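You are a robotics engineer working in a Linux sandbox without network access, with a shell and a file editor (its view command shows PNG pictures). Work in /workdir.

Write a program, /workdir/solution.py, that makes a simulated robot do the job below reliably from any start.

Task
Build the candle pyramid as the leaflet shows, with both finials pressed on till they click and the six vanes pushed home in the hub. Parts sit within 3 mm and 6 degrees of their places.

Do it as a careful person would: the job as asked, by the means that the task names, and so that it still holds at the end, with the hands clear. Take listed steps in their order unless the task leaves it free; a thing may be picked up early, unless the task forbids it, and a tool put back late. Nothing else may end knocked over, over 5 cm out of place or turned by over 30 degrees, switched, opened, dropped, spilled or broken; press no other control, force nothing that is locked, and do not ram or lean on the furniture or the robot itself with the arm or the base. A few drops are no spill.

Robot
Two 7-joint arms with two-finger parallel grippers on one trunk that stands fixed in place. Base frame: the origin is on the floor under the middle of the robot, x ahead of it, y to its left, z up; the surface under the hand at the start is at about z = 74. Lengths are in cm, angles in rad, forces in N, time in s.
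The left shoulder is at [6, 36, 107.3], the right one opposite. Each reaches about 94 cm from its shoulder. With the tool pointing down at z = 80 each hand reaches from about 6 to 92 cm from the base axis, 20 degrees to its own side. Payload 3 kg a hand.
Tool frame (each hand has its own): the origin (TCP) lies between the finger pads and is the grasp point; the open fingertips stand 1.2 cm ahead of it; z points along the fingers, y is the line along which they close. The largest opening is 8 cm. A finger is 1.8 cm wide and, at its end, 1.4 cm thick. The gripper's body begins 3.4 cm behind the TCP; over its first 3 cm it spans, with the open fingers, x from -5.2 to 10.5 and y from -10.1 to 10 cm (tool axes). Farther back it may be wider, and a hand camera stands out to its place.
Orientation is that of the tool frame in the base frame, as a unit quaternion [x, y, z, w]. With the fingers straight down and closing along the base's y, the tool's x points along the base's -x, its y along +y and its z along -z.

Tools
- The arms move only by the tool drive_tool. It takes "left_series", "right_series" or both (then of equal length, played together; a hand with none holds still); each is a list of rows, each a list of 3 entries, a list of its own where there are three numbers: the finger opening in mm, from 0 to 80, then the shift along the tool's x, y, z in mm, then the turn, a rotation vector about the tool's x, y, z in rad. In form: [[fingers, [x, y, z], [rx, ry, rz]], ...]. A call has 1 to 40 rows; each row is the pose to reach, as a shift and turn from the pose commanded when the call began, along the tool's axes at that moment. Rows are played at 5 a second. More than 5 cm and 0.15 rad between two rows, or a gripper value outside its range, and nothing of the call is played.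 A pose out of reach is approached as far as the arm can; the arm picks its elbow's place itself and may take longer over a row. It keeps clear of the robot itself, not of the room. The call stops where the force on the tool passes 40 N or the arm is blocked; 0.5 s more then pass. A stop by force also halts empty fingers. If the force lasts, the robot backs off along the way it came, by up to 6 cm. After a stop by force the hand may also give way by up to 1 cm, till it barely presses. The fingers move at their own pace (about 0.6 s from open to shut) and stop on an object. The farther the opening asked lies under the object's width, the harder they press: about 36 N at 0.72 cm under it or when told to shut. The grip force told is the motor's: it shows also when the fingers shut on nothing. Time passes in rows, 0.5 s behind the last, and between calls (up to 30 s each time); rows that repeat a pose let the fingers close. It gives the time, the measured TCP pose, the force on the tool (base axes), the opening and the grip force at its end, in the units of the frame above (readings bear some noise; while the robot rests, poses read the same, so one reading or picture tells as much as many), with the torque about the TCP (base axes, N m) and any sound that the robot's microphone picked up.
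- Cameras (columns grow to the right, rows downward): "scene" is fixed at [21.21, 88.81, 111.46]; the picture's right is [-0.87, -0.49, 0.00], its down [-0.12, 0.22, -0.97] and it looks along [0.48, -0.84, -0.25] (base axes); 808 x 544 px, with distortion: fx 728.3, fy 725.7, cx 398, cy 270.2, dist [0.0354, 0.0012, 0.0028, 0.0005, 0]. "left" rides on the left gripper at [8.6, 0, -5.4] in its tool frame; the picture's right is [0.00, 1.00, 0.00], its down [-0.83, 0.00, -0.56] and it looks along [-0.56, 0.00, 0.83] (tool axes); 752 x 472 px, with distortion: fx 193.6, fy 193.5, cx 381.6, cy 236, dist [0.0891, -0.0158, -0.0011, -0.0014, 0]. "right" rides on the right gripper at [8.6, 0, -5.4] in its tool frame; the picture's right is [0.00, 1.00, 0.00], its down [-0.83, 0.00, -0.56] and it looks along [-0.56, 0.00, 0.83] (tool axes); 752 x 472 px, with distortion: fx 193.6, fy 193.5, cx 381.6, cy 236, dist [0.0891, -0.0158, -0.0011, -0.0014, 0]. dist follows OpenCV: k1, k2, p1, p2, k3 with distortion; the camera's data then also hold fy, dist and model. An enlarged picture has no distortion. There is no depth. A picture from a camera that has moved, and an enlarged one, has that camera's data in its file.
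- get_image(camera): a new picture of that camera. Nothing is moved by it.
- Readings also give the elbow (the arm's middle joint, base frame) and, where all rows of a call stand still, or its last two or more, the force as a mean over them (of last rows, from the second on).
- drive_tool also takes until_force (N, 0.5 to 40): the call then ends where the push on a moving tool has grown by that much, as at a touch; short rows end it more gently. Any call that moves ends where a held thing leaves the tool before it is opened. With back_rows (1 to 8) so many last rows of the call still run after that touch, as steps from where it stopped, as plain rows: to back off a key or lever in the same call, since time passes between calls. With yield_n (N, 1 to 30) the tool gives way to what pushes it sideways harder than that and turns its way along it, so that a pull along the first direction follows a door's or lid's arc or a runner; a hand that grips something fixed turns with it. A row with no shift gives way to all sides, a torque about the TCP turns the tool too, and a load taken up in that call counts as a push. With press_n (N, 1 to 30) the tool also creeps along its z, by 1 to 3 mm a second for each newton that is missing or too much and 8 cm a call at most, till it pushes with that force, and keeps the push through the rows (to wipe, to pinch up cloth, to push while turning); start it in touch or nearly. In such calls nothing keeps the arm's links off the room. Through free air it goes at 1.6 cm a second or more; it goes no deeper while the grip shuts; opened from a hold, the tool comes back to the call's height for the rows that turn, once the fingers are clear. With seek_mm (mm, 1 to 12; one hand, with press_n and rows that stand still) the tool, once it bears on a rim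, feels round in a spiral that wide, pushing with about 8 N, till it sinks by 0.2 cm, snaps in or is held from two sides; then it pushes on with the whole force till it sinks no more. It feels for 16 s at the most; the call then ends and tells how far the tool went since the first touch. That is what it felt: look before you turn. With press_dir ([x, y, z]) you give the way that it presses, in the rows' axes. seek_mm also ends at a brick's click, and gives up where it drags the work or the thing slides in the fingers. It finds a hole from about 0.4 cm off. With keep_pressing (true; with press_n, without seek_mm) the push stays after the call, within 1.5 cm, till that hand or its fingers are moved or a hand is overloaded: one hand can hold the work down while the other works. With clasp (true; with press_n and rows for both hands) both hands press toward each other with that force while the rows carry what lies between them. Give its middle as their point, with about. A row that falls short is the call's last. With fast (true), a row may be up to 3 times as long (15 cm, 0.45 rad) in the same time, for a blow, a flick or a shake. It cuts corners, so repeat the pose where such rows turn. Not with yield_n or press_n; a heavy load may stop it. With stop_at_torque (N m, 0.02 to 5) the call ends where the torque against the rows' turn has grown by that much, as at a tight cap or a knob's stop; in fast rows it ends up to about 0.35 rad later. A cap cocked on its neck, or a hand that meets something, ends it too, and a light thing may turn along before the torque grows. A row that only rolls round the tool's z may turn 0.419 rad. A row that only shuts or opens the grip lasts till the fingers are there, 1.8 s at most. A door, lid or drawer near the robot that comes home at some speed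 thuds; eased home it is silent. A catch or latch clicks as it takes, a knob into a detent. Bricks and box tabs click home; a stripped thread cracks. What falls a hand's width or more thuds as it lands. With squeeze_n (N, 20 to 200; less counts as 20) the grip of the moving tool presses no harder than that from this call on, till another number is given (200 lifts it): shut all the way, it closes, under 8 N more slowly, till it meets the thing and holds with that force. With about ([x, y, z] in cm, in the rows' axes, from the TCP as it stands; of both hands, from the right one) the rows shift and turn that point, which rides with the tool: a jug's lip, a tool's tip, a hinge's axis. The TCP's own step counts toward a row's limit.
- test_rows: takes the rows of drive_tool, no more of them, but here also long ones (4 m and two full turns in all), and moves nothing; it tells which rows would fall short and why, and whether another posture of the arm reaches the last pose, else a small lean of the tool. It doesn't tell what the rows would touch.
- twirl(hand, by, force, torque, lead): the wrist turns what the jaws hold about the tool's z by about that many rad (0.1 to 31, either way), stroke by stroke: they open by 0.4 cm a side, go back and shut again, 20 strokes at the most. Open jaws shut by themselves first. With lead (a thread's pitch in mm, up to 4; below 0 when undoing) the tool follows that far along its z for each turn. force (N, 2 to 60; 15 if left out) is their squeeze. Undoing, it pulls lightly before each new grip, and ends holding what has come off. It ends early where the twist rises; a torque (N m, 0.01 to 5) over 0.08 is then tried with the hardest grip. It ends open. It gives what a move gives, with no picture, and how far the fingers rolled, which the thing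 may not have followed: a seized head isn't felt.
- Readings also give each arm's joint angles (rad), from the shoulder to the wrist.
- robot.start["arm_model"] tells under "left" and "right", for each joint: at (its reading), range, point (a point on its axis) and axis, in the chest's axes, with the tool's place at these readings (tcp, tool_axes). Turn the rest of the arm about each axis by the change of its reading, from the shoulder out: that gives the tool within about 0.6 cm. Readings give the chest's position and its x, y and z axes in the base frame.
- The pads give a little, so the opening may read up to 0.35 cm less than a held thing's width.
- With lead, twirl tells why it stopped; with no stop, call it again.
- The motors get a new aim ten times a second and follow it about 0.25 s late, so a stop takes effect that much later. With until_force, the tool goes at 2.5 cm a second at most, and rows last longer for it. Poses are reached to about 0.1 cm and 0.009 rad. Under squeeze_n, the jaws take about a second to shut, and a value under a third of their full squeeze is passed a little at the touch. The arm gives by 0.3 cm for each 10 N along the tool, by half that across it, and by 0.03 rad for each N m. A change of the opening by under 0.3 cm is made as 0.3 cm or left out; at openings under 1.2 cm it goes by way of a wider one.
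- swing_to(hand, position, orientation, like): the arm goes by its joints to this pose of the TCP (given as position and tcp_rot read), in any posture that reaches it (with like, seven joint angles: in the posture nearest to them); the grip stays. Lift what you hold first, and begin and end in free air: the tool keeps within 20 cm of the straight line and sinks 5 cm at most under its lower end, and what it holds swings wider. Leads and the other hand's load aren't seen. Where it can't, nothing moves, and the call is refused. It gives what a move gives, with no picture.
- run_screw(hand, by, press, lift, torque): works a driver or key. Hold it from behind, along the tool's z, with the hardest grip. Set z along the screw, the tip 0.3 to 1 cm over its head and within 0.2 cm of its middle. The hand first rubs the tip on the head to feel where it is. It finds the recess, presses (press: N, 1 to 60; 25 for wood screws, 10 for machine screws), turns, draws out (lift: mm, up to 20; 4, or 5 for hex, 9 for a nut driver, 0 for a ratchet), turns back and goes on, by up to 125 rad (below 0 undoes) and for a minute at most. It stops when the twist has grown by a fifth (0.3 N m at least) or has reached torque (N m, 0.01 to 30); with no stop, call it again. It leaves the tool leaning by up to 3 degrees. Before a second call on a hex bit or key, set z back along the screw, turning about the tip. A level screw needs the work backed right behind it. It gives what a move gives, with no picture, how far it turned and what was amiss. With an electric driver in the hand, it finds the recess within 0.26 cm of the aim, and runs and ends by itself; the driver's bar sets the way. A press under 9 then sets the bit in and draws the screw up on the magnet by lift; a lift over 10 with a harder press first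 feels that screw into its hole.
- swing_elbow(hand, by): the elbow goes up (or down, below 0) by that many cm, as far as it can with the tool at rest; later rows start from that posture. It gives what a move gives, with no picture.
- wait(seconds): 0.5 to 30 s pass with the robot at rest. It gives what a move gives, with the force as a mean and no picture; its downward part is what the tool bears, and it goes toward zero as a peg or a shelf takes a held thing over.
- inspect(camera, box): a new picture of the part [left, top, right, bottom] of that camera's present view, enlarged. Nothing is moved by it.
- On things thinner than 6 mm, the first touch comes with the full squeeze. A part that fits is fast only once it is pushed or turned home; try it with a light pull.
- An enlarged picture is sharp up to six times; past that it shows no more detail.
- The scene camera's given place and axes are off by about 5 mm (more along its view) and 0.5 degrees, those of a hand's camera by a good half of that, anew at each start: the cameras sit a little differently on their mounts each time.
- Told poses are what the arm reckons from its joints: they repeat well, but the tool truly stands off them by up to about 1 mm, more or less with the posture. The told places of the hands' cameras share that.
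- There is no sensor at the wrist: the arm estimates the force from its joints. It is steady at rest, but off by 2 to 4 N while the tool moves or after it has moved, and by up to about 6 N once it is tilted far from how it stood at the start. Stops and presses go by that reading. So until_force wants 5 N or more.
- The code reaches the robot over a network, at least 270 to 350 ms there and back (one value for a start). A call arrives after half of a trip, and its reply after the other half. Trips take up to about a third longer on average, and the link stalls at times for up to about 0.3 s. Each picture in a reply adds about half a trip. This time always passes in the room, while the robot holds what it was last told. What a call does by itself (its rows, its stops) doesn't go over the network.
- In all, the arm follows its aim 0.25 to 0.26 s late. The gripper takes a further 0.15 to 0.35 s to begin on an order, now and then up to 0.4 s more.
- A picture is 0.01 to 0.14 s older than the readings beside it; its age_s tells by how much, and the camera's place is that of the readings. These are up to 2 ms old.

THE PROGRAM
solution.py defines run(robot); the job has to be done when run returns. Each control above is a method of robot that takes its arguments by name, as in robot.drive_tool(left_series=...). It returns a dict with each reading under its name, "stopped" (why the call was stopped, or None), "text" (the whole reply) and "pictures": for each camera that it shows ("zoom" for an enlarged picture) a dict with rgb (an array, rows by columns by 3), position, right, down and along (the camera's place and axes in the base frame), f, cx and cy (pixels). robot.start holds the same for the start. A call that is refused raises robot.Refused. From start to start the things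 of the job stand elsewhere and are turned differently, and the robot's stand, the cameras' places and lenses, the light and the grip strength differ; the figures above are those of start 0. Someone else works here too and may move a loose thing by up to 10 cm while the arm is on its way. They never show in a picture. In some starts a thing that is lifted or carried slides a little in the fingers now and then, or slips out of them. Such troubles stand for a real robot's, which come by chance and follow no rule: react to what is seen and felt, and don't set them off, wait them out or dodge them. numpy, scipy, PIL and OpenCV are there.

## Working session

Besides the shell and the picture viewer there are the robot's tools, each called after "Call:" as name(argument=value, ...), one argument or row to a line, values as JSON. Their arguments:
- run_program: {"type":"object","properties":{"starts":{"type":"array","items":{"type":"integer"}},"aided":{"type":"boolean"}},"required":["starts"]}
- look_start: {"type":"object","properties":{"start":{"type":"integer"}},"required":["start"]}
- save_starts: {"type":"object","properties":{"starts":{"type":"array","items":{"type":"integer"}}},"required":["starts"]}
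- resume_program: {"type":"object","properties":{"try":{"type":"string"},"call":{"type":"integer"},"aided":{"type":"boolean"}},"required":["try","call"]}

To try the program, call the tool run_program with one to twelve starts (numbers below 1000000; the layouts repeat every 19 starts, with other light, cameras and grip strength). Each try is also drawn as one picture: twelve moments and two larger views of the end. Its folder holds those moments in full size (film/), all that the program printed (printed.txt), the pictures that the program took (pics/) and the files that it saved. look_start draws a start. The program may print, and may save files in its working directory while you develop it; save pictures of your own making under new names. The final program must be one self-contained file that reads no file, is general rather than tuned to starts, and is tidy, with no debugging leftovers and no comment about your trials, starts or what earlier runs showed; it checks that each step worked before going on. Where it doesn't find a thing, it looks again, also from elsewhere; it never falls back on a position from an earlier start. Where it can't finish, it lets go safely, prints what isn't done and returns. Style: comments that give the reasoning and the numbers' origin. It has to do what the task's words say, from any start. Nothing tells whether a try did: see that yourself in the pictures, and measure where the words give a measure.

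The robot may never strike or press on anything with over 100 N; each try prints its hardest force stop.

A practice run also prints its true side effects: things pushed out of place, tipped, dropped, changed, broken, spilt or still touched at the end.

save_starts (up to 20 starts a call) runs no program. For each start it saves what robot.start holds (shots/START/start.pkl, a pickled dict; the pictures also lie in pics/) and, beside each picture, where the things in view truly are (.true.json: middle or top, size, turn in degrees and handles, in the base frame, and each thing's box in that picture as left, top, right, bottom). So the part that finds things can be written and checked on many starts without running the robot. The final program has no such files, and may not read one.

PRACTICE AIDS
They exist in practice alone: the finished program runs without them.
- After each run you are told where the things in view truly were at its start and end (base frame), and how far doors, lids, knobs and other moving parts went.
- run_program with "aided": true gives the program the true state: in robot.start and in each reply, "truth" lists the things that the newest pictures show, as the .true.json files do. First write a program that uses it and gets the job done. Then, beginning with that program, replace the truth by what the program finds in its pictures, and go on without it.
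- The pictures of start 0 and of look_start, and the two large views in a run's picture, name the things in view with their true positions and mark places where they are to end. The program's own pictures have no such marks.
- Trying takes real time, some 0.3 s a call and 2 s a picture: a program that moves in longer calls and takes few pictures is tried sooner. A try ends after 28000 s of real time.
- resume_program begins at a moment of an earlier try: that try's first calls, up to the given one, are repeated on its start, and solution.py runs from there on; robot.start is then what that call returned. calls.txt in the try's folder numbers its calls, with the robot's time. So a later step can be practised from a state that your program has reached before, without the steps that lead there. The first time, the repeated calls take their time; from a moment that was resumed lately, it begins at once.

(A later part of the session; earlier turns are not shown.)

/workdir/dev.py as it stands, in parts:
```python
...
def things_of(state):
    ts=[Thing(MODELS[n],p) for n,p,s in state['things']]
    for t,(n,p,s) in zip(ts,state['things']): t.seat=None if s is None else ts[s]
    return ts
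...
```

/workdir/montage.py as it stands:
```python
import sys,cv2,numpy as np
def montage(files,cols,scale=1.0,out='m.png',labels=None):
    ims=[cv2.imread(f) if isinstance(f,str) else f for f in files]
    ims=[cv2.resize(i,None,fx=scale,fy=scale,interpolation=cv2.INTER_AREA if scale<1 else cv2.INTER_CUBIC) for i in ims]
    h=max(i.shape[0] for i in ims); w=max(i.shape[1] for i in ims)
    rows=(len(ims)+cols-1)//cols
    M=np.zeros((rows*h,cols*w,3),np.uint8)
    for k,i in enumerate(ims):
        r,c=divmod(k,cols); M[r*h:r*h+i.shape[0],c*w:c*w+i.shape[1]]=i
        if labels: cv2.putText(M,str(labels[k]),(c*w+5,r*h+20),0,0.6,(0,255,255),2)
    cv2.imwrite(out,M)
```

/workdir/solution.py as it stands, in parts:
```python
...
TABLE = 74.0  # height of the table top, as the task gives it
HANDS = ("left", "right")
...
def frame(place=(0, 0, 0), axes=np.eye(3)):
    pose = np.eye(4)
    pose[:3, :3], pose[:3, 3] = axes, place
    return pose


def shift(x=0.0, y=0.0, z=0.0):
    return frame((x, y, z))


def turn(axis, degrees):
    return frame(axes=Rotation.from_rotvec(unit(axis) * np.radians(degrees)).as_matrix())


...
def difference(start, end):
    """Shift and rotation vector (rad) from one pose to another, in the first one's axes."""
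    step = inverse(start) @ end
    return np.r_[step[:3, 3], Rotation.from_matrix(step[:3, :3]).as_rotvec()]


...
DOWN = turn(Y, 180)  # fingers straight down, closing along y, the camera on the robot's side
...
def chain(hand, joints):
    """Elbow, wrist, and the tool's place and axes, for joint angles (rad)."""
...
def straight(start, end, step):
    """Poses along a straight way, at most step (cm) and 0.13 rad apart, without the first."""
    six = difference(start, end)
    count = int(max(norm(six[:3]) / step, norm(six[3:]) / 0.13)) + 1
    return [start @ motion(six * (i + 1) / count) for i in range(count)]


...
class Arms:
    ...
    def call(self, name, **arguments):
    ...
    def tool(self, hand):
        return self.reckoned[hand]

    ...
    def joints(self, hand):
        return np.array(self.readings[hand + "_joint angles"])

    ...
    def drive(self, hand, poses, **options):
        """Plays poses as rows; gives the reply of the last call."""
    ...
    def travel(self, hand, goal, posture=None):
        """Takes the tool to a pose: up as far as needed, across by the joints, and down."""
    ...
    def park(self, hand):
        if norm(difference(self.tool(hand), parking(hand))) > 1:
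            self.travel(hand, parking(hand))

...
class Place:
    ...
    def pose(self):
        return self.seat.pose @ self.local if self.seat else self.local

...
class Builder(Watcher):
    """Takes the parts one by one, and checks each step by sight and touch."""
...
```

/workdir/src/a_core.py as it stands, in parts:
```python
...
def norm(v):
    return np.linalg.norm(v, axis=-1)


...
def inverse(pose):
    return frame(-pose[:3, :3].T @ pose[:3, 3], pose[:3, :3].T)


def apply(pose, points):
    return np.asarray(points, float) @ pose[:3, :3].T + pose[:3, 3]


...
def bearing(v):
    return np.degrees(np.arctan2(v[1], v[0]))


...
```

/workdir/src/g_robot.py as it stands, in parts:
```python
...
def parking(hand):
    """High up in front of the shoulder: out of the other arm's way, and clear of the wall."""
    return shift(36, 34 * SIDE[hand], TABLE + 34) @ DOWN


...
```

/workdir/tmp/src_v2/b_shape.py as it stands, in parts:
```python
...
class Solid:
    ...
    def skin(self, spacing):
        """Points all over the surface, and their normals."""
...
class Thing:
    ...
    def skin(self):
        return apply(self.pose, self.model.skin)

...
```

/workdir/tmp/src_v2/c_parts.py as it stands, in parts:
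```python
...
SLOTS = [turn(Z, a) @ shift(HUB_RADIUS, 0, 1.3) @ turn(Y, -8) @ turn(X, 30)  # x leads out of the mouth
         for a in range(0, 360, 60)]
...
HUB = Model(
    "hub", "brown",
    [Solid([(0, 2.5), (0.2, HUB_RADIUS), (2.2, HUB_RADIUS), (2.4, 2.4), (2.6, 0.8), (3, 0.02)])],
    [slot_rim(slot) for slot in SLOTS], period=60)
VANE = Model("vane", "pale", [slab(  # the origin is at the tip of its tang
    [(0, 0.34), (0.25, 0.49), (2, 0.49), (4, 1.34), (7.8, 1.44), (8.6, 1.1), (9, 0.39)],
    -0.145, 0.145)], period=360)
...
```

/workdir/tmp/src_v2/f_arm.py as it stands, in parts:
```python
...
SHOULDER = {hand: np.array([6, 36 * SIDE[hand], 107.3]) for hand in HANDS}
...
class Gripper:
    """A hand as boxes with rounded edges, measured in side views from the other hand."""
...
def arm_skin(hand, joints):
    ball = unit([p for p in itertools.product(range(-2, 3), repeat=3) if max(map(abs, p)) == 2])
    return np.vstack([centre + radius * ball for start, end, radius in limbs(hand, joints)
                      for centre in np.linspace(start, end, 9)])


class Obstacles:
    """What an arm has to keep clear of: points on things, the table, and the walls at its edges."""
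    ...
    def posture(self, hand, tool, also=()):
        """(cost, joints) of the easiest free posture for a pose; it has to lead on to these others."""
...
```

```bash
cd /workdir; cat build.sh; cat > tmp/x1.py <<'E'

def run(robot):
    b=Builder(robot)
    for h in HANDS: b.park(h)
    def go(q):
        q=np.array(q); P,A=chain('right',q)[2:]
        try: r=b.call("swing_to",hand='right',position=P.tolist(),like=q.tolist(),orientation=Rotation.from_matrix(A).as_quat().tolist())
        except robot.Refused as e: print('refused',q,e); return
        print('swing',q,'->',b.joints('right').round(2))
    def test(pose):
        rows=[[10*b.opening['right'],(10*s[:3]).tolist(),s[3:].tolist()] for s in [difference(b.tool('right'),p) for p in straight(b.tool('right'),pose,3)]]
        print('TEST',robot.test_rows(right_series=rows)['text'][:600])
        r=b.drive('right',straight(b.tool('right'),pose,3)); print('drove',[l for l in r['text'].split('\n') if not l.startswith(('left_','right_','chest','time'))][:4],b.joints('right').round(2),b.tool('right')[:3,3].round(1),pose[:3,3].round(1))
    F=lambda q:frame(*chain('right',np.array(q))[2:])
    go([0.81,0.11,0.31,1.86,-0.33,1.73,1.64]); test(F([0.82,0.47,0.3,1.77,-0.43,1.49,1.76]))
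    go([0.81,0.11,0.31,1.86,-0.33,1.73,1.64])
    b.travel('left',shift(30,52,TABLE+34)@DOWN)
    test(F([0.82,0.47,0.3,1.77,-0.43,1.49,1.76]))
    base=[0.06,-0.3,0.,2.2,0.,1.2]
    for a,c in ((0,-3.0),(-3.0,0.5),(-3.0,1.0),(-3.0,1.3),(-3.0,1.9),(0,-3.55)):
        go(base+[-1.]); go(base+[a]); go(base+[c])
    go(base+[-1.]); go(base+[1.5]); test(b.tool('right')@turn(Z,40))
    go(base+[-1.]); go(base+[-3.1]); test(b.tool('right')@turn(Z,-40))
E
bash build.sh tmp/x1.py; tail -3 solution.py | cut -c1-80
```

```text
cd /workdir
if [ "$1" = final ]; then cat src/*.py | grep -v '^\s*note(' | grep -v 'thing.merit' > solution.py; else cat src/*.py devtail.py $1 > solution.py; fi
python3 -m py_compile solution.py
        go(base+[-1.]); go(base+[a]); go(base+[c])
    go(base+[-1.]); go(base+[1.5]); test(b.tool('right')@turn(Z,40))
    go(base+[-1.]); go(base+[-3.1]); test(b.tool('right')@turn(Z,-40))
```

Call:
run_program(
  starts=[3],
  aided=true,
)

```text
start 3: the program ran to its end; ended at 122 s after 35 calls; force stops 0; side effects: none; picture: runs/021_start3/film.png
truly, at the start (base frame, cm): candle pyramid base middle [51.7, -0.5, 75.9], turned -133.0 degrees; pyramid turntable middle [73.4, 8.0, 82.3], turned 54.0 degrees; little green tree middle [48.9, 37.9, 76.8], turned -50.0 degrees; little green tree middle [84.4, 12.5, 76.8], turned -140.0 degrees; little green tree middle [81.1, 38.1, 76.8], turned -103.0 degrees; red candle middle [56.4, 33.0, 77.7], turned -90.0 degrees; red candle middle [56.4, 28.0, 77.7], turned -90.0 degrees; red candle middle [56.4, 23.0, 77.7], turned -90.0 degrees; red candle middle [56.4, 18.0, 77.7], turned -90.0 degrees; pale pyramid post middle [73.5, 30.0, 82.5], turned -90.0 degrees; pale pyramid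 post middle [73.5, 35.0, 82.5], turned -90.0 degrees; pyramid crossbar middle [72.7, -29.5, 74.7], turned 169.0 degrees; fan hub middle [77.9, -17.7, 75.2], turned -70.0 degrees; fan vane middle [58.3, -18.0, 75.4], turned 0.0 degrees; fan vane middle [58.3, -23.0, 75.4], turned 0.0 degrees; fan vane middle [58.3, -28.0, 75.4], turned 0.0 degrees
truly, at the end (base frame, cm): candle pyramid base middle [51.7, -0.5, 75.9], turned -133.0 degrees; pyramid turntable middle [73.4, 8.0, 82.3], turned 54.0 degrees; little green tree middle [48.9, 37.9, 76.8], turned -50.0 degrees; little green tree middle [84.4, 12.5, 76.8], turned -140.0 degrees; little green tree middle [81.1, 38.1, 76.8], turned -103.0 degrees; red candle middle [56.4, 33.0, 77.7], turned -90.0 degrees; red candle middle [56.4, 28.0, 77.7], turned -90.0 degrees; red candle middle [56.4, 23.0, 77.7], turned -90.0 degrees; red candle middle [56.4, 18.0, 77.7], turned -90.0 degrees; pale pyramid post middle [73.5, 30.0, 82.5], turned -90.0 degrees; pale pyramid post middle [73.5, 35.0, 82.5], turned -90.0 degrees; pyramid crossbar middle [72.7, -29.5, 74.7], turned 169.0 degrees; fan hub middle [77.9, -17.7, 75.2], turned -70.0 degrees; fan vane middle [58.3, -18.0, 75.4], turned 0.0 degrees; fan vane middle [58.3, -23.0, 75.4], turned 0.0 degrees; fan vane middle [58.3, -28.0, 75.4], turned 0.0 degrees
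wing [ 0.06 -0.3   0.    2.2   0.    1.2  -1.  ] -> [ 0.07 -0.3  -0.    2.2  -0.    1.2  -1.  ]
swing [ 0.06 -0.3   0.    2.2   0.    1.2   0.  ] -> [ 0.02 -0.3   0.04  2.2   0.01  1.2  -0.01]
swing [ 0.06 -0.3   0.    2.2   0.    1.2  -3.  ] -> [ 0.07 -0.3  -0.    2.2   0.    1.2  -3.  ]
swing [ 0.06 -0.3   0.    2.2   0.    1.2  -1.  ] -> [ 0.04 -0.3   0.02  2.2   0.    1.2  -1.  ]
swing [ 0.06 -0.3   0.    2.2   0.    1.2  -3.  ] -> [ 0.06 -0.3  -0.    2.2   0.    1.21 -3.  ]
swing [ 0.06 -0.3   0.    2.2   0.    1.2   0.5 ] -> [ 0.05 -0.3   0.01  2.2   0.    1.2   0.5 ]
swing [ 0.06 -0.3   0.    2.2   0.    1.2  -1.  ] -> [ 0.09 -0.3  -0.03  2.2  -0.01  1.2  -0.99]
swing [ 0.06 -0.3   0.    2.2   0.    1.2  -3.  ] -> [ 0.1  -0.3  -0.04  2.2  -0.01  1.2  -2.99]
swing [ 0.06 -0.3   0.    2.2   0.    1.2   1.  ] -> [ 0.03 -0.3   0.02  2.2   0.01  1.2   0.99]
swing [ 0.06 -0.3   0.    2.2   0.    1.2  -1.  ] -> [ 0.08 -0.3  -0.02  2.2  -0.    1.2  -1.  ]
swing [ 0.06 -0.3   0.    2.2   0.    1.2  -3.  ] -> [ 0.11 -0.3  -0.04  2.2  -0.01  1.2  -2.99]
swing [ 0.06 -0.3   0.    2.2   0.    1.2   1.3 ] -> [ 0.03 -0.3   0.03  2.2   0.01  1.2   1.3 ]
swing [ 0.06 -0.3   0.    2.2   0.    1.2  -1.  ] -> [ 0.11 -0.3  -0.04  2.2  -0.01  1.2  -0.99]
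swing [ 0.06 -0.3   0.    2.2   0.    1.2  -3.  ] -> [ 0.1  -0.3  -0.04  2.2  -0.01  1.21 -2.99]
swing [ 0.06 -0.3   0.    2.2   0.    1.2   1.9 ] -> [ 0.04 -0.3   0.02  2.2   0.    1.2   1.9 ]
swing [ 0.06 -0.3   0.    2.2   0.    1.2  -1.  ] -> [ 0.1  -0.3  -0.04  2.2  -0.01  1.2  -0.99]
swing [ 0.06 -0.3   0.    2.2   0.    1.2   0.  ] -> [ 0.05 -0.3   0.01  2.2  -0.    1.2   0.  ]
swing [ 0.06 -0.3   0.    2.2   0.    1.2  -3.55] -> [ 0.09 -0.3  -0.03  2.2  -0.01  1.21 -3.54]
swing [ 0.06 -0.3   0.    2.2   0.    1.2  -1.  ] -> [ 0.02 -0.3   0.03  2.2   0.01  1.21 -1.  ]
swing [ 0.06 -0.3   0.    2.2   0.    1.2   1.5 ] -> [ 0.04 -0.3   0.01  2.2   0.01  1.2   1.49]
TEST every row is in reach
drove ["right joints allow a turn about the tool's z of: [0.0, -5.934]"] [-0.45 -0.34  0.46  2.2   0.16  1.21  2.07] [ 53.1 -33.2 115. ] [ 53.1 -33.2 115. ]
swing [ 0.06 -0.3   0.    2.2   0.    1.2  -1.  ] -> [ 0.05 -0.3   0.01  2.2   0.    1.2  -1.  ]
swing [ 0.06 -0.3   0.    2.2   0.    1.2  -3.1 ] -> [ 0.11 -0.3  -0.04  2.2  -0.01  1.2  -3.1 ]
TEST every row is in reach
drove ["right joints allow a turn about the tool's z of: [5.934, 0.0]"] [ 0.68 -0.36 -0.54  2.2  -0.2   1.22 -3.64] [ 53.1 -33.2 115. ] [ 53.1 -33.2 115. ]
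```

```bash
cd /workdir; head -12 runs/021_start3/printed.txt | cut -c1-500; bash build.sh
```

```text
swing [ 0.81  0.11  0.31  1.86 -0.33  1.73  1.64] -> [ 0.72  0.12  0.4   1.86 -0.34  1.74  1.65]
TEST right hand would fall short: row 4, 5, 6 (row 4: the arm would meet the other arm; short by 2.6 cm and 0.0 rad; no clear posture reaches the last pose from here; it does with the tool turned by [0.122, 0.192, -0.122] rad about the base axes)
drove ['right hand out of reach, approached as far as the arm can: row 4 (row 4: the arm would meet the other arm; short by 2.6 cm and 0.0 rad)', "right joints allow a turn about the tool's z of: [0.175, -2.793]"] [ 0.11  0.56  1.16  1.81 -0.67  1.76  1.95] [ 35.    6.1 101.3] [36.9  8.9 93.7]
swing [ 0.81  0.11  0.31  1.86 -0.33  1.73  1.64] -> [ 0.79  0.11  0.33  1.86 -0.33  1.73  1.64]
TEST every row is in reach
drove ["right joints allow a turn about the tool's z of: [0.349, -5.76]"] [ 0.82  0.47  0.3   1.76 -0.43  1.49  1.76] [36.9  8.9 93.7] [36.9  8.9 93.7]
swing [ 0.06 -0.3   0.    2.2   0.    1.2  -1.  ] -> [ 0.07 -0.3  -0.    2.2  -0.    1.2  -1.  ]
swing [ 0.06 -0.3   0.    2.2   0.    1.2   0.  ] -> [ 0.02 -0.3   0.04  2.2   0.01  1.2  -0.01]
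swing [ 0.06 -0.3   0.    2.2   0.    1.2  -3.  ] -> [ 0.07 -0.3  -0.    2.2   0.    1.2  -3.  ]
swing [ 0.06 -0.3   0.    2.2   0.    1.2  -1.  ] -> [ 0.04 -0.3   0.02  2.2   0.    1.2  -1.  ]
swing [ 0.06 -0.3   0.    2.2   0.    1.2  -3.  ] -> [ 0.06 -0.3  -0.    2.2   0.    1.21 -3.  ]
swing [ 0.06 -0.3   0.    2.2   0.    1.2   0.5 ] -> [ 0.05 -0.3   0.01  2.2   0.    1.2   0.5 ]
```

```bash
cd /workdir; export OMP_NUM_THREADS=1; cat > tmp/t4.py <<'E'
exec(open('/workdir/dev.py').read())
print([pickle.load(open(f,'rb'))[1].ravel().tolist() for f in sorted(glob.glob('tmp/world*.pkl'))][:18:2])
def spine(h,q):
    e,w,p,a=chain(h,np.array(q)); fl=p-20.7*a[:,2]
    return {'upper':np.linspace(SHOULDER[h],e,12),'fore':np.linspace(e,w,12),'wrist':np.linspace(w,fl,5),'hand':np.linspace(fl,p,8),'palm':np.linspace(p-9*a[:,2]-8*a[:,1],p-9*a[:,2]+8*a[:,1],8)}
def dist(qr,ql):
    A,B=spine('right',qr),spine('left',ql)
    return sorted((round(float(norm(a[:,None]-b).min()),1),i,j) for i,a in A.items() for j,b in B.items())[:3]
ob=Obstacles([],np.array([(30,-60),(100,60.)]))
ql=ob.posture('left',parking('left'))[1]; print(ql)
for q in ([0.11,0.56,1.16,1.81,-0.67,1.76,1.95],[0.29,0.45,0.97,1.8,-0.56,1.71,1.9],[0.72,0.12,0.4,1.86,-0.34,1.74,1.65],[0.82,0.47,0.3,1.77,-0.43,1.49,1.76],[1.07,0.32,-0.11,1.99,-0.31,1.4,1.67]): print(dist(q,ql))
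q=[0.82,0.47,0.3,1.77,-0.43,1.49,1.76]
for name,P in dict(a=shift(30,52,108)@DOWN,b=shift(26,44,135)@turn(Y,-60)@DOWN,c=shift(30,42,145)@turn(Y,-90)@DOWN,d=shift(34,42,130)@turn(Y,-30)@DOWN,e=shift(28,46,108)@turn(Z,60)@DOWN,f=shift(36,44,128)@DOWN,g=shift(30,44,122)@turn(Z,20)@DOWN).items():
    c,ql=ob.posture('left',P)
    if ql is None: print(name,'none'); continue
    print(name,ql.round(2),chain('left',ql)[0].round(),dist(q,ql)[:2],'ymax',Gripper(P,8).skin[:,1].max().round(),arm_skin('left',ql)[:,1].max().round())
E
python3 tmp/t4.py
```

```text
[[29.5, -62.0, 108.5, 59.0], [24.5, -57.0, 104.0, 64.0], [20.0, -62.0, 98.5, 59.0], [20.0, -57.0, 98.5, 64.0], [24.5, -57.0, 103.5, 64.0], [20.0, -62.5, 99.0, 59.0], [34.5, -62.0, 113.5, 59.0], [25.0, -57.0, 104.0, 64.0], [24.5, -56.5, 103.5, 64.0]]
[ 0.063 -0.822  0.003  2.762  0.002  1.202  0.065]
[(8.2, 'hand', 'palm'), (8.2, 'wrist', 'palm'), (15.5, 'palm', 'palm')]
[(7.7, 'hand', 'palm'), (7.7, 'wrist', 'palm'), (14.1, 'palm', 'palm')]
[(12.8, 'palm', 'palm'), (14.3, 'hand', 'palm'), (14.3, 'wrist', 'palm')]
[(8.2, 'hand', 'palm'), (8.2, 'wrist', 'palm'), (12.6, 'fore', 'palm')]
[(15.1, 'hand', 'palm'), (15.1, 'wrist', 'palm'), (19.5, 'fore', 'palm')]
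a [-0.58 -0.87 -0.01  2.79 -0.01  1.23 -0.58] [-10.  26. 134.] [(24.8, 'hand', 'palm'), (24.8, 'wrist', 'palm')] ymax 62.0 58.0
b [-1.36 -1.5  -0.    2.62  1.01  1.62 -1.08] [ -0.   6. 118.] [(28.4, 'fore', 'fore'), (28.4, 'fore', 'upper')] ymax 54.0 50.0
c [-0.44 -1.47  0.06  2.7   0.98  0.53 -0.85] [-22.  22. 119.] [(33.7, 'hand', 'upper'), (33.7, 'wrist', 'upper')] ymax 52.0 47.0
d [-0.12 -1.14 -0.09  2.51  0.01  1.25 -0.17] [-19.  34. 128.] [(28.8, 'hand', 'hand'), (28.8, 'wrist', 'hand')] ymax 52.0 48.0
e [-0.4  -1.08 -0.02  2.88 -0.02  1.34  0.64] [-16.  27. 130.] [(22.2, 'hand', 'palm'), (22.2, 'wrist', 'palm')] ymax 54.0 51.0
f [-0.23 -0.73 -0.02  2.19 -0.01  1.68 -0.25] [ -9.  33. 136.] [(29.0, 'hand', 'hand'), (29.0, 'wrist', 'hand')] ymax 54.0 49.0
g [-0.3  -0.97 -0.01  2.47 -0.01  1.63  0.04] [-14.  30. 132.] [(25.9, 'hand', 'palm'), (25.9, 'wrist', 'palm')] ymax 54.0 49.0
```

```bash
cd /workdir; awk '$1>=905 && $1<=1004' runs/020_start7/dev.txt | grep -v -E "seat|miss" | cut -c1-110 | head -50
```

```text
905 load #216 vane 0.94 [-0. -0.  0.] [0. 0. 0.]
905 short -0.02 [-0.02 -0.04  0.02] [-0.3 -1.  -1.3]
909 gauge #218 vane 0.90 [0.06 0.04 0.05] [-0.1  2.  -3.8]
909 plan vane [ 68.2 -43.1  75.3] 6.8 cpu134 right [ 5.7  -0.    0.66] pitch -30  
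918 look #219 vane 1.00 [-0.04  0.09  0.01] [-0.1  0.2 -0. ]
924 gap 2.70 2.80 34.00
925 load #220 vane 0.94 [-0.02  0.    0.02] [ 0.2 -0.2 -0.3]
929 load #222 vane 0.97 [-0.    0.    0.01] [ 0.1 -0.1 -0. ]
932 load #224 vane 0.98 [ 0.  0. -0.] [0. 0. 0.]
934 load #226 vane 0.99 [ 0.  0. -0.] [0. 0. 0.]
934 short 1.04 [ 1.04 -0.03  0.03] [-0.2  0.1  0.3]
937 load #228 vane 0.97 [ 0. -0. -0.] [-0. -0. -0.]
937 short -0.02 [-0.02 -0.    0.  ] [-0.2 -0.6 -0.4]
941 gauge #230 vane 0.98 [0.01 0.05 0.04] [-0.2  2.1 -3.8]
941 plan vane [ 68.2 -48.1  75.3] 6.8 cpu136 right [ 5.7  -0.    0.66] pitch -30  
947 look #231 vane 0.98 [-0.04  0.14  0.02] [-0.1  0.1 -0.2]
953 gap 2.70 2.80 34.10
954 load #232 vane 0.92 [ 0. -0. -0.] [0.  0.2 0.3]
958 load #234 vane 0.95 [0. 0. 0.] [ 0. -0. -0.]
960 load #236 vane 0.95 [ 0.  0. -0.] [-0. -0. -0.]
962 load #238 vane 0.95 [ 0. -0. -0.] [-0. -0.  0.]
962 short 0.83 [ 0.83 -0.    0.01] [-0.  -0.2 -0.6]
965 load #240 vane 0.96 [-0. -0.  0.] [ 0.  -0.   0.1]
965 short -0.02 [-0.02 -0.01 -0.  ] [-0.  -1.2  0.7]
969 gauge #242 vane 0.97 [0.01 0.04 0.04] [-0.1  1.9 -3.9]
969 align hub -10.07
981 gap 5.36 5.40 34.40
986 align hub -0.14
1003 gauge #246 turntable 0.78 [-0.01 -0.01  0.06] [-0.   0.1  0.3]
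1003 gauge #247 tree 0.94 [ 0.07 -0.02  0.01] [ 0.4 -0.6  0. ]
1003 gauge #248 tree 0.89 [ 0.03  0.06 -0.  ] [ 0.1 -0.3  0. ]
1003 gauge #249 tree 0.89 [ 0.05 -0.04  0.01] [-1.3  0.9 -0. ]
1003 gauge #250 candle 0.84 [ 0.01 -0.01 -0.05] [ 0.4 -0.1  0. ]
1003 gauge #251 candle 0.91 [ 0.01  0.03 -0.  ] [-0.1  0.  -0. ]
1003 gauge #252 candle 0.86 [-0.01 -0.   -0.18] [-0.1 -1.4 -0. ]
1003 gauge #253 post 0.90 [ 0.01 -0.   -0.06] [ 0.  0. -0.]
1003 gauge #254 post 0.84 [-0.01  0.02 -0.02] [ 0.1  0.  -0. ]
1003 gauge #255 crossbar 0.87 [ 0.03 -0.02 -0.06] [ 3.1 -0.1 -0.3]
1003 gauge #256 finial 0.90 [0.   0.   0.12] [-0.7  0.1 -0. ]
1003 gauge #257 finial 0.96 [0.01 0.02 0.16] [ 0.3 -0.2 -0. ]
1003 gauge #258 hub 0.81 [-0.02  0.02 -0.06] [-0.2 -0.  -0.4]
1003 gauge #259 vane 0.95 [0.18 0.04 0.03] [-0.7  2.6 -4.3]
1003 gauge #260 vane 0.87 [-0.01 -0.02  0.03] [-0.5  2.1 -3.1]
1003 gauge #261 vane 0.86 [0.28 0.03 0.05] [-0.7  3.  -4.6]
1003 gauge #262 vane 0.67 [0.13 0.   0.03] [-0.4  2.3 -3.2]
1003 gauge #263 vane 0.91 [-0.01  0.05  0.04] [ 0.5  2.3 -3.7]
1003 gauge #264 vane 0.84 [-0.03  0.05  0.03] [ 0.1  2.1 -3.6]
1003 SETBACK no hand can bring a vane to its place
```

```bash
cd /workdir; export OMP_NUM_THREADS=1; cat > tmp/t5.py <<'E'
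exec(open('/workdir/dev.py').read())
for run in sys.argv[1:]:
    print(run); last=None
    for t,f in sorted((float(f.split('_')[-1][:-4]),f) for f in glob.glob(f'runs/{run}/state_*.pkl') if 'end' not in f)+[(9999,f'runs/{run}/state_end.pkl')]:
        ts=things_of(pickle.load(open(f,'rb'))); hub=[x for x in ts if x.model is HUB and x.seat]
        if not hub: continue
        row=[]
        for s in SLOTS:
            P=hub[0].pose@s@shift(x=-1.44); v=[apply(inverse(P),x.pose[:3,3])[0] for x in ts if x.model is VANE and norm(x.pose[:3,3]-P[:3,3])<1]
            row.append(f'{v[0]:5.2f}' if v else '    .')
        row=' '.join(row)
        if row!=last: print(f'{t:5.0f} yaw{bearing(hub[0].pose[:3,0]):5.0f}',row)
        last=row
E
python3 tmp/t5.py 020_start7 020_start4 020_start5 020_start9 020_start0
```

```text
020_start7
  740 yaw   59     .     .     .     .     .     .
  774 yaw   60  0.03     .     .     .     .     .
  824 yaw   63  0.03  0.03     .     .     .     .
  867 yaw   67  0.03  0.03  0.10     .     .     .
  909 yaw   68  0.03  0.03  0.10  0.06     .     .
  941 yaw   69  0.03  0.03  0.10  0.06  0.01     .
  969 yaw   70  0.03  0.03  0.10  0.06  0.01  0.01
 1003 yaw   60  0.18 -0.01  0.28  0.13 -0.01 -0.03
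 1070 yaw   60  0.18 -0.02  0.28  0.11 -0.01 -0.03
 1139 yaw   60  0.18 -0.02  0.26  0.11 -0.01 -0.02
 1202 yaw   60  0.18 -0.02  0.27  0.11 -0.00 -0.02
 1269 yaw   60  0.18 -0.02  0.26  0.11 -0.01 -0.03
020_start4
  744 yaw   78     .     .     .     .     .     .
  778 yaw   77 -0.08     .     .     .     .     .
  818 yaw   83 -0.08  0.04     .     .     .     .
  857 yaw   83 -0.08  0.04  0.07     .     .     .
  895 yaw   85 -0.08  0.04  0.07  0.14     .     .
  929 yaw   88 -0.08  0.04  0.07  0.14  0.07     .
  956 yaw   92 -0.08  0.04  0.07  0.14  0.07  0.03
 9999 yaw   81 -0.02  0.11  0.02  0.11  0.00 -0.04
020_start5
  833 yaw    1     .     .     .     .     .     .
  865 yaw    1 -0.04     .     .     .     .     .
  902 yaw    3 -0.04 -0.01     .     .     .     .
  944 yaw    5 -0.04 -0.01  0.03     .     .     .
  984 yaw    7 -0.04 -0.01  0.03  0.08     .     .
 1027 yaw    8 -0.04 -0.01  0.03  0.08  0.02     .
 1060 yaw    9 -0.04 -0.01  0.03  0.08  0.02  0.02
 9999 yaw   -1  0.10 -0.06 -0.09  0.09  0.02 -0.01
020_start9
  730 yaw  120     .     .     .     .     .     .
  861 yaw  172  0.10     .     .     .     .     .
  897 yaw  173  0.10  0.04     .     .     .     .
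  926 yaw  174  0.10  0.04  0.13     .     .     .
  952 yaw  174  0.10  0.04  0.13  0.02     .     .
  978 yaw  174  0.10  0.04  0.13  0.02  0.00     .
 1036 yaw  173  0.13  0.04  0.29 -0.03  0.12     .
 1060 yaw  174  0.13  0.04  0.21 -0.03  0.12  0.03
 1126 yaw  174  0.15  0.02  0.30  0.04 -0.05 -0.04
020_start0
 1028 yaw -127     .     .     .     .     .     .
 1065 yaw -126  0.07     .     .     .     .     .
 1095 yaw -124  0.07  0.05     .     .     .     .
 1126 yaw -123  0.07  0.05  0.12     .     .     .
 1156 yaw -121  0.07  0.05  0.12  0.02     .     .
 1256 yaw -122  0.10  0.05 -0.07  0.04     .     .
 1320 yaw -122  0.10  0.04 -0.04  0.04     .     .
 1358 yaw -122  0.10  0.04 -0.06  0.05     .     .
```

```bash
cd /workdir; awk '$1>=950 && $1<=1140' runs/020_start1/dev.txt | grep -v -E "gauge #[0-9]+ (tree|candle|post|turnt|finial)|miss" | cut -c1-110 | head -44
```

```text
960 look #173 hub 0.87 [ 0.02  0.01 -0.03] [-0.1 -0.1  3.2]
966 gap 5.31 5.40 31.00
967 load #174 hub 0.79 [ 0.01 -0.   -0.  ] [ 0.  -0.2 -0.2]
973 seat #175 turntable 0.91 [ 0.11  0.04 -0.03] [0.  0.3 1.4]
973 load #176 hub 0.85 [ 0.03 -0.    0.25] [-0.1 -0.1 -0.3]
975 seat #177 turntable 0.97 [ 0. -0.  0.] [ 0.  -0.3 -0.1]
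975 load #178 hub 0.85 [-0. -0.  0.] [-0.  0.  0.]
977 seat #179 turntable 1.00 [-0.01 -0.    0.01] [ 0.  -0.2 -0.1]
977 load #180 hub 0.84 [ 0.  0. -0.] [ 0.  -0.  -0.1]
978 seat #181 turntable 0.98 [ 0.01  0.03 -0.03] [ 0.1 -0.5  0.4]
978 load #182 hub 0.84 [-0.  0.  0.] [ 0. -0. -0.]
980 seat #183 turntable 0.97 [ 0.   -0.01  0.01] [-0.   0.2 -0. ]
980 load #184 hub 0.84 [ 0. -0. -0.] [ 0.  0. -0.]
982 seat #185 turntable 0.97 [-0.01  0.    0.01] [-0.1  0.6 -0.1]
982 load #186 hub 0.84 [-0. -0.  0.] [-0. -0. -0.]
984 seat #187 turntable 0.96 [0.   0.01 0.01] [ 0.  -0.2  0.1]
984 load #188 hub 0.84 [ 0. -0. -0.] [-0.  -0.  -0.1]
987 down 0.00 None [-1. -1. -2.] [-1. -1. -0.]
989 press 8 {} None [-1. -1. -2.] [-2.  0.  9.]
990 short -0.03
994 seat #189 turntable 1.00 [-0.   -0.02 -0.02] [ 0.  -0.  -0.2]
994 gauge #190 hub 0.84 [-0.01 -0.03  0.04] [ 0.1 -0.   1.8]
994 plan vane [ 68.3 -13.   75.3] 9.5 cpu193 right [ 5.68 -0.    0.67] pitch -25  
1000 look #191 vane 0.99 [-0.06 -0.01  0.  ] [-0.1 -0.   0. ]
1006 gap 2.70 2.80 32.90
1007 load #192 vane 0.88 [-0.03  0.   -0.05] [-0.  -0.   0.1]
1020 seat #193 hub 0.79 [ 0.04 -0.03  0.02] [-0.1 -0.2  0.2]
1020 load #194 vane 0.95 [ 0.01 -0.    0.  ] [0. 0. 0.]
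1021 seat #195 hub 0.81 [ 0.  0. -0.] [ 0.  -0.  -1.1]
1021 load #196 vane 0.94 [ 0.  0. -0.] [ 0. -0. -0.]
1024 seat #197 hub 0.81 [ 0.26 -0.41  0.04] [ 1.8  1.2 -3. ]
1024 load #198 vane 0.93 [ 0.01  0.   -0.01] [ 0.1  0.  -0. ]
1024 short 1.40 [ 1.4   0.02 -0.14] [0.5 3.9 1.7]
1026 seat #199 hub 0.87 [-0.23  0.34 -0.05] [-0.2 -0.2  0.5]
1026 load #200 vane 0.94 [-0.  0.  0.] [-0. -0.  0.]
1028 seat #201 hub 0.79 [-0.03  0.06  0.02] [ 0.1  0.1 -0.7]
1028 load #202 vane 0.95 [-0.01 -0.    0.01] [-0.  0.  0.]
1030 seat #203 hub 0.73 [ 0.01 -0.21  0.1 ] [0.7 0.1 2.9]
1030 load #204 vane 0.94 [ 0.01  0.   -0.01] [ 0.  0. -0.]
1030 short 1.02 [ 1.02 -0.3  -0.02] [-0.  -0.3 -2.9]
1033 seat #205 hub 0.97 [ 0.82 -1.4  -0.08] [  0.9   2.2 -26.3]
1033 load #206 vane 0.96 [-0.01 -0.    0.01] [ 0. -0. -0.]
1033 short 1.11 [ 1.11  0.92 -0.81] [ 3.4 14.5 21.2]
1036 seat #207 hub 0.92 [-0.39  0.77 -0.06] [ -1.5  -0.3 -18.2]
```

```bash
cd /workdir; wc src/*; cat build.sh; ls runs | tail -15
```

```text
   104    407   2911 src/a_core.py
   160    931   7725 src/b_shape.py
    88    724   4668 src/c_parts.py
   169   1220   9470 src/d_view.py
   271   1753  13801 src/e_survey.py
   185   1258   9049 src/f_arm.py
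   273   1555  13653 src/g_robot.py
   248   1909  13062 src/h_plan.py
   334   2137  16951 src/i_watch.py
   378   2036  18352 src/j_job.py
  2210  13930 109642 total
cd /workdir
if [ "$1" = final ]; then cat src/*.py | grep -v '^\s*note(' | grep -v 'thing.merit' > solution.py; else cat src/*.py devtail.py $1 > solution.py; fi
python3 -m py_compile solution.py
017_start3
018_start3
019_start1
019_start3
020_start0
020_start1
020_start2
020_start3
020_start4
020_start5
020_start6
020_start7
020_start8
020_start9
021_start3
```

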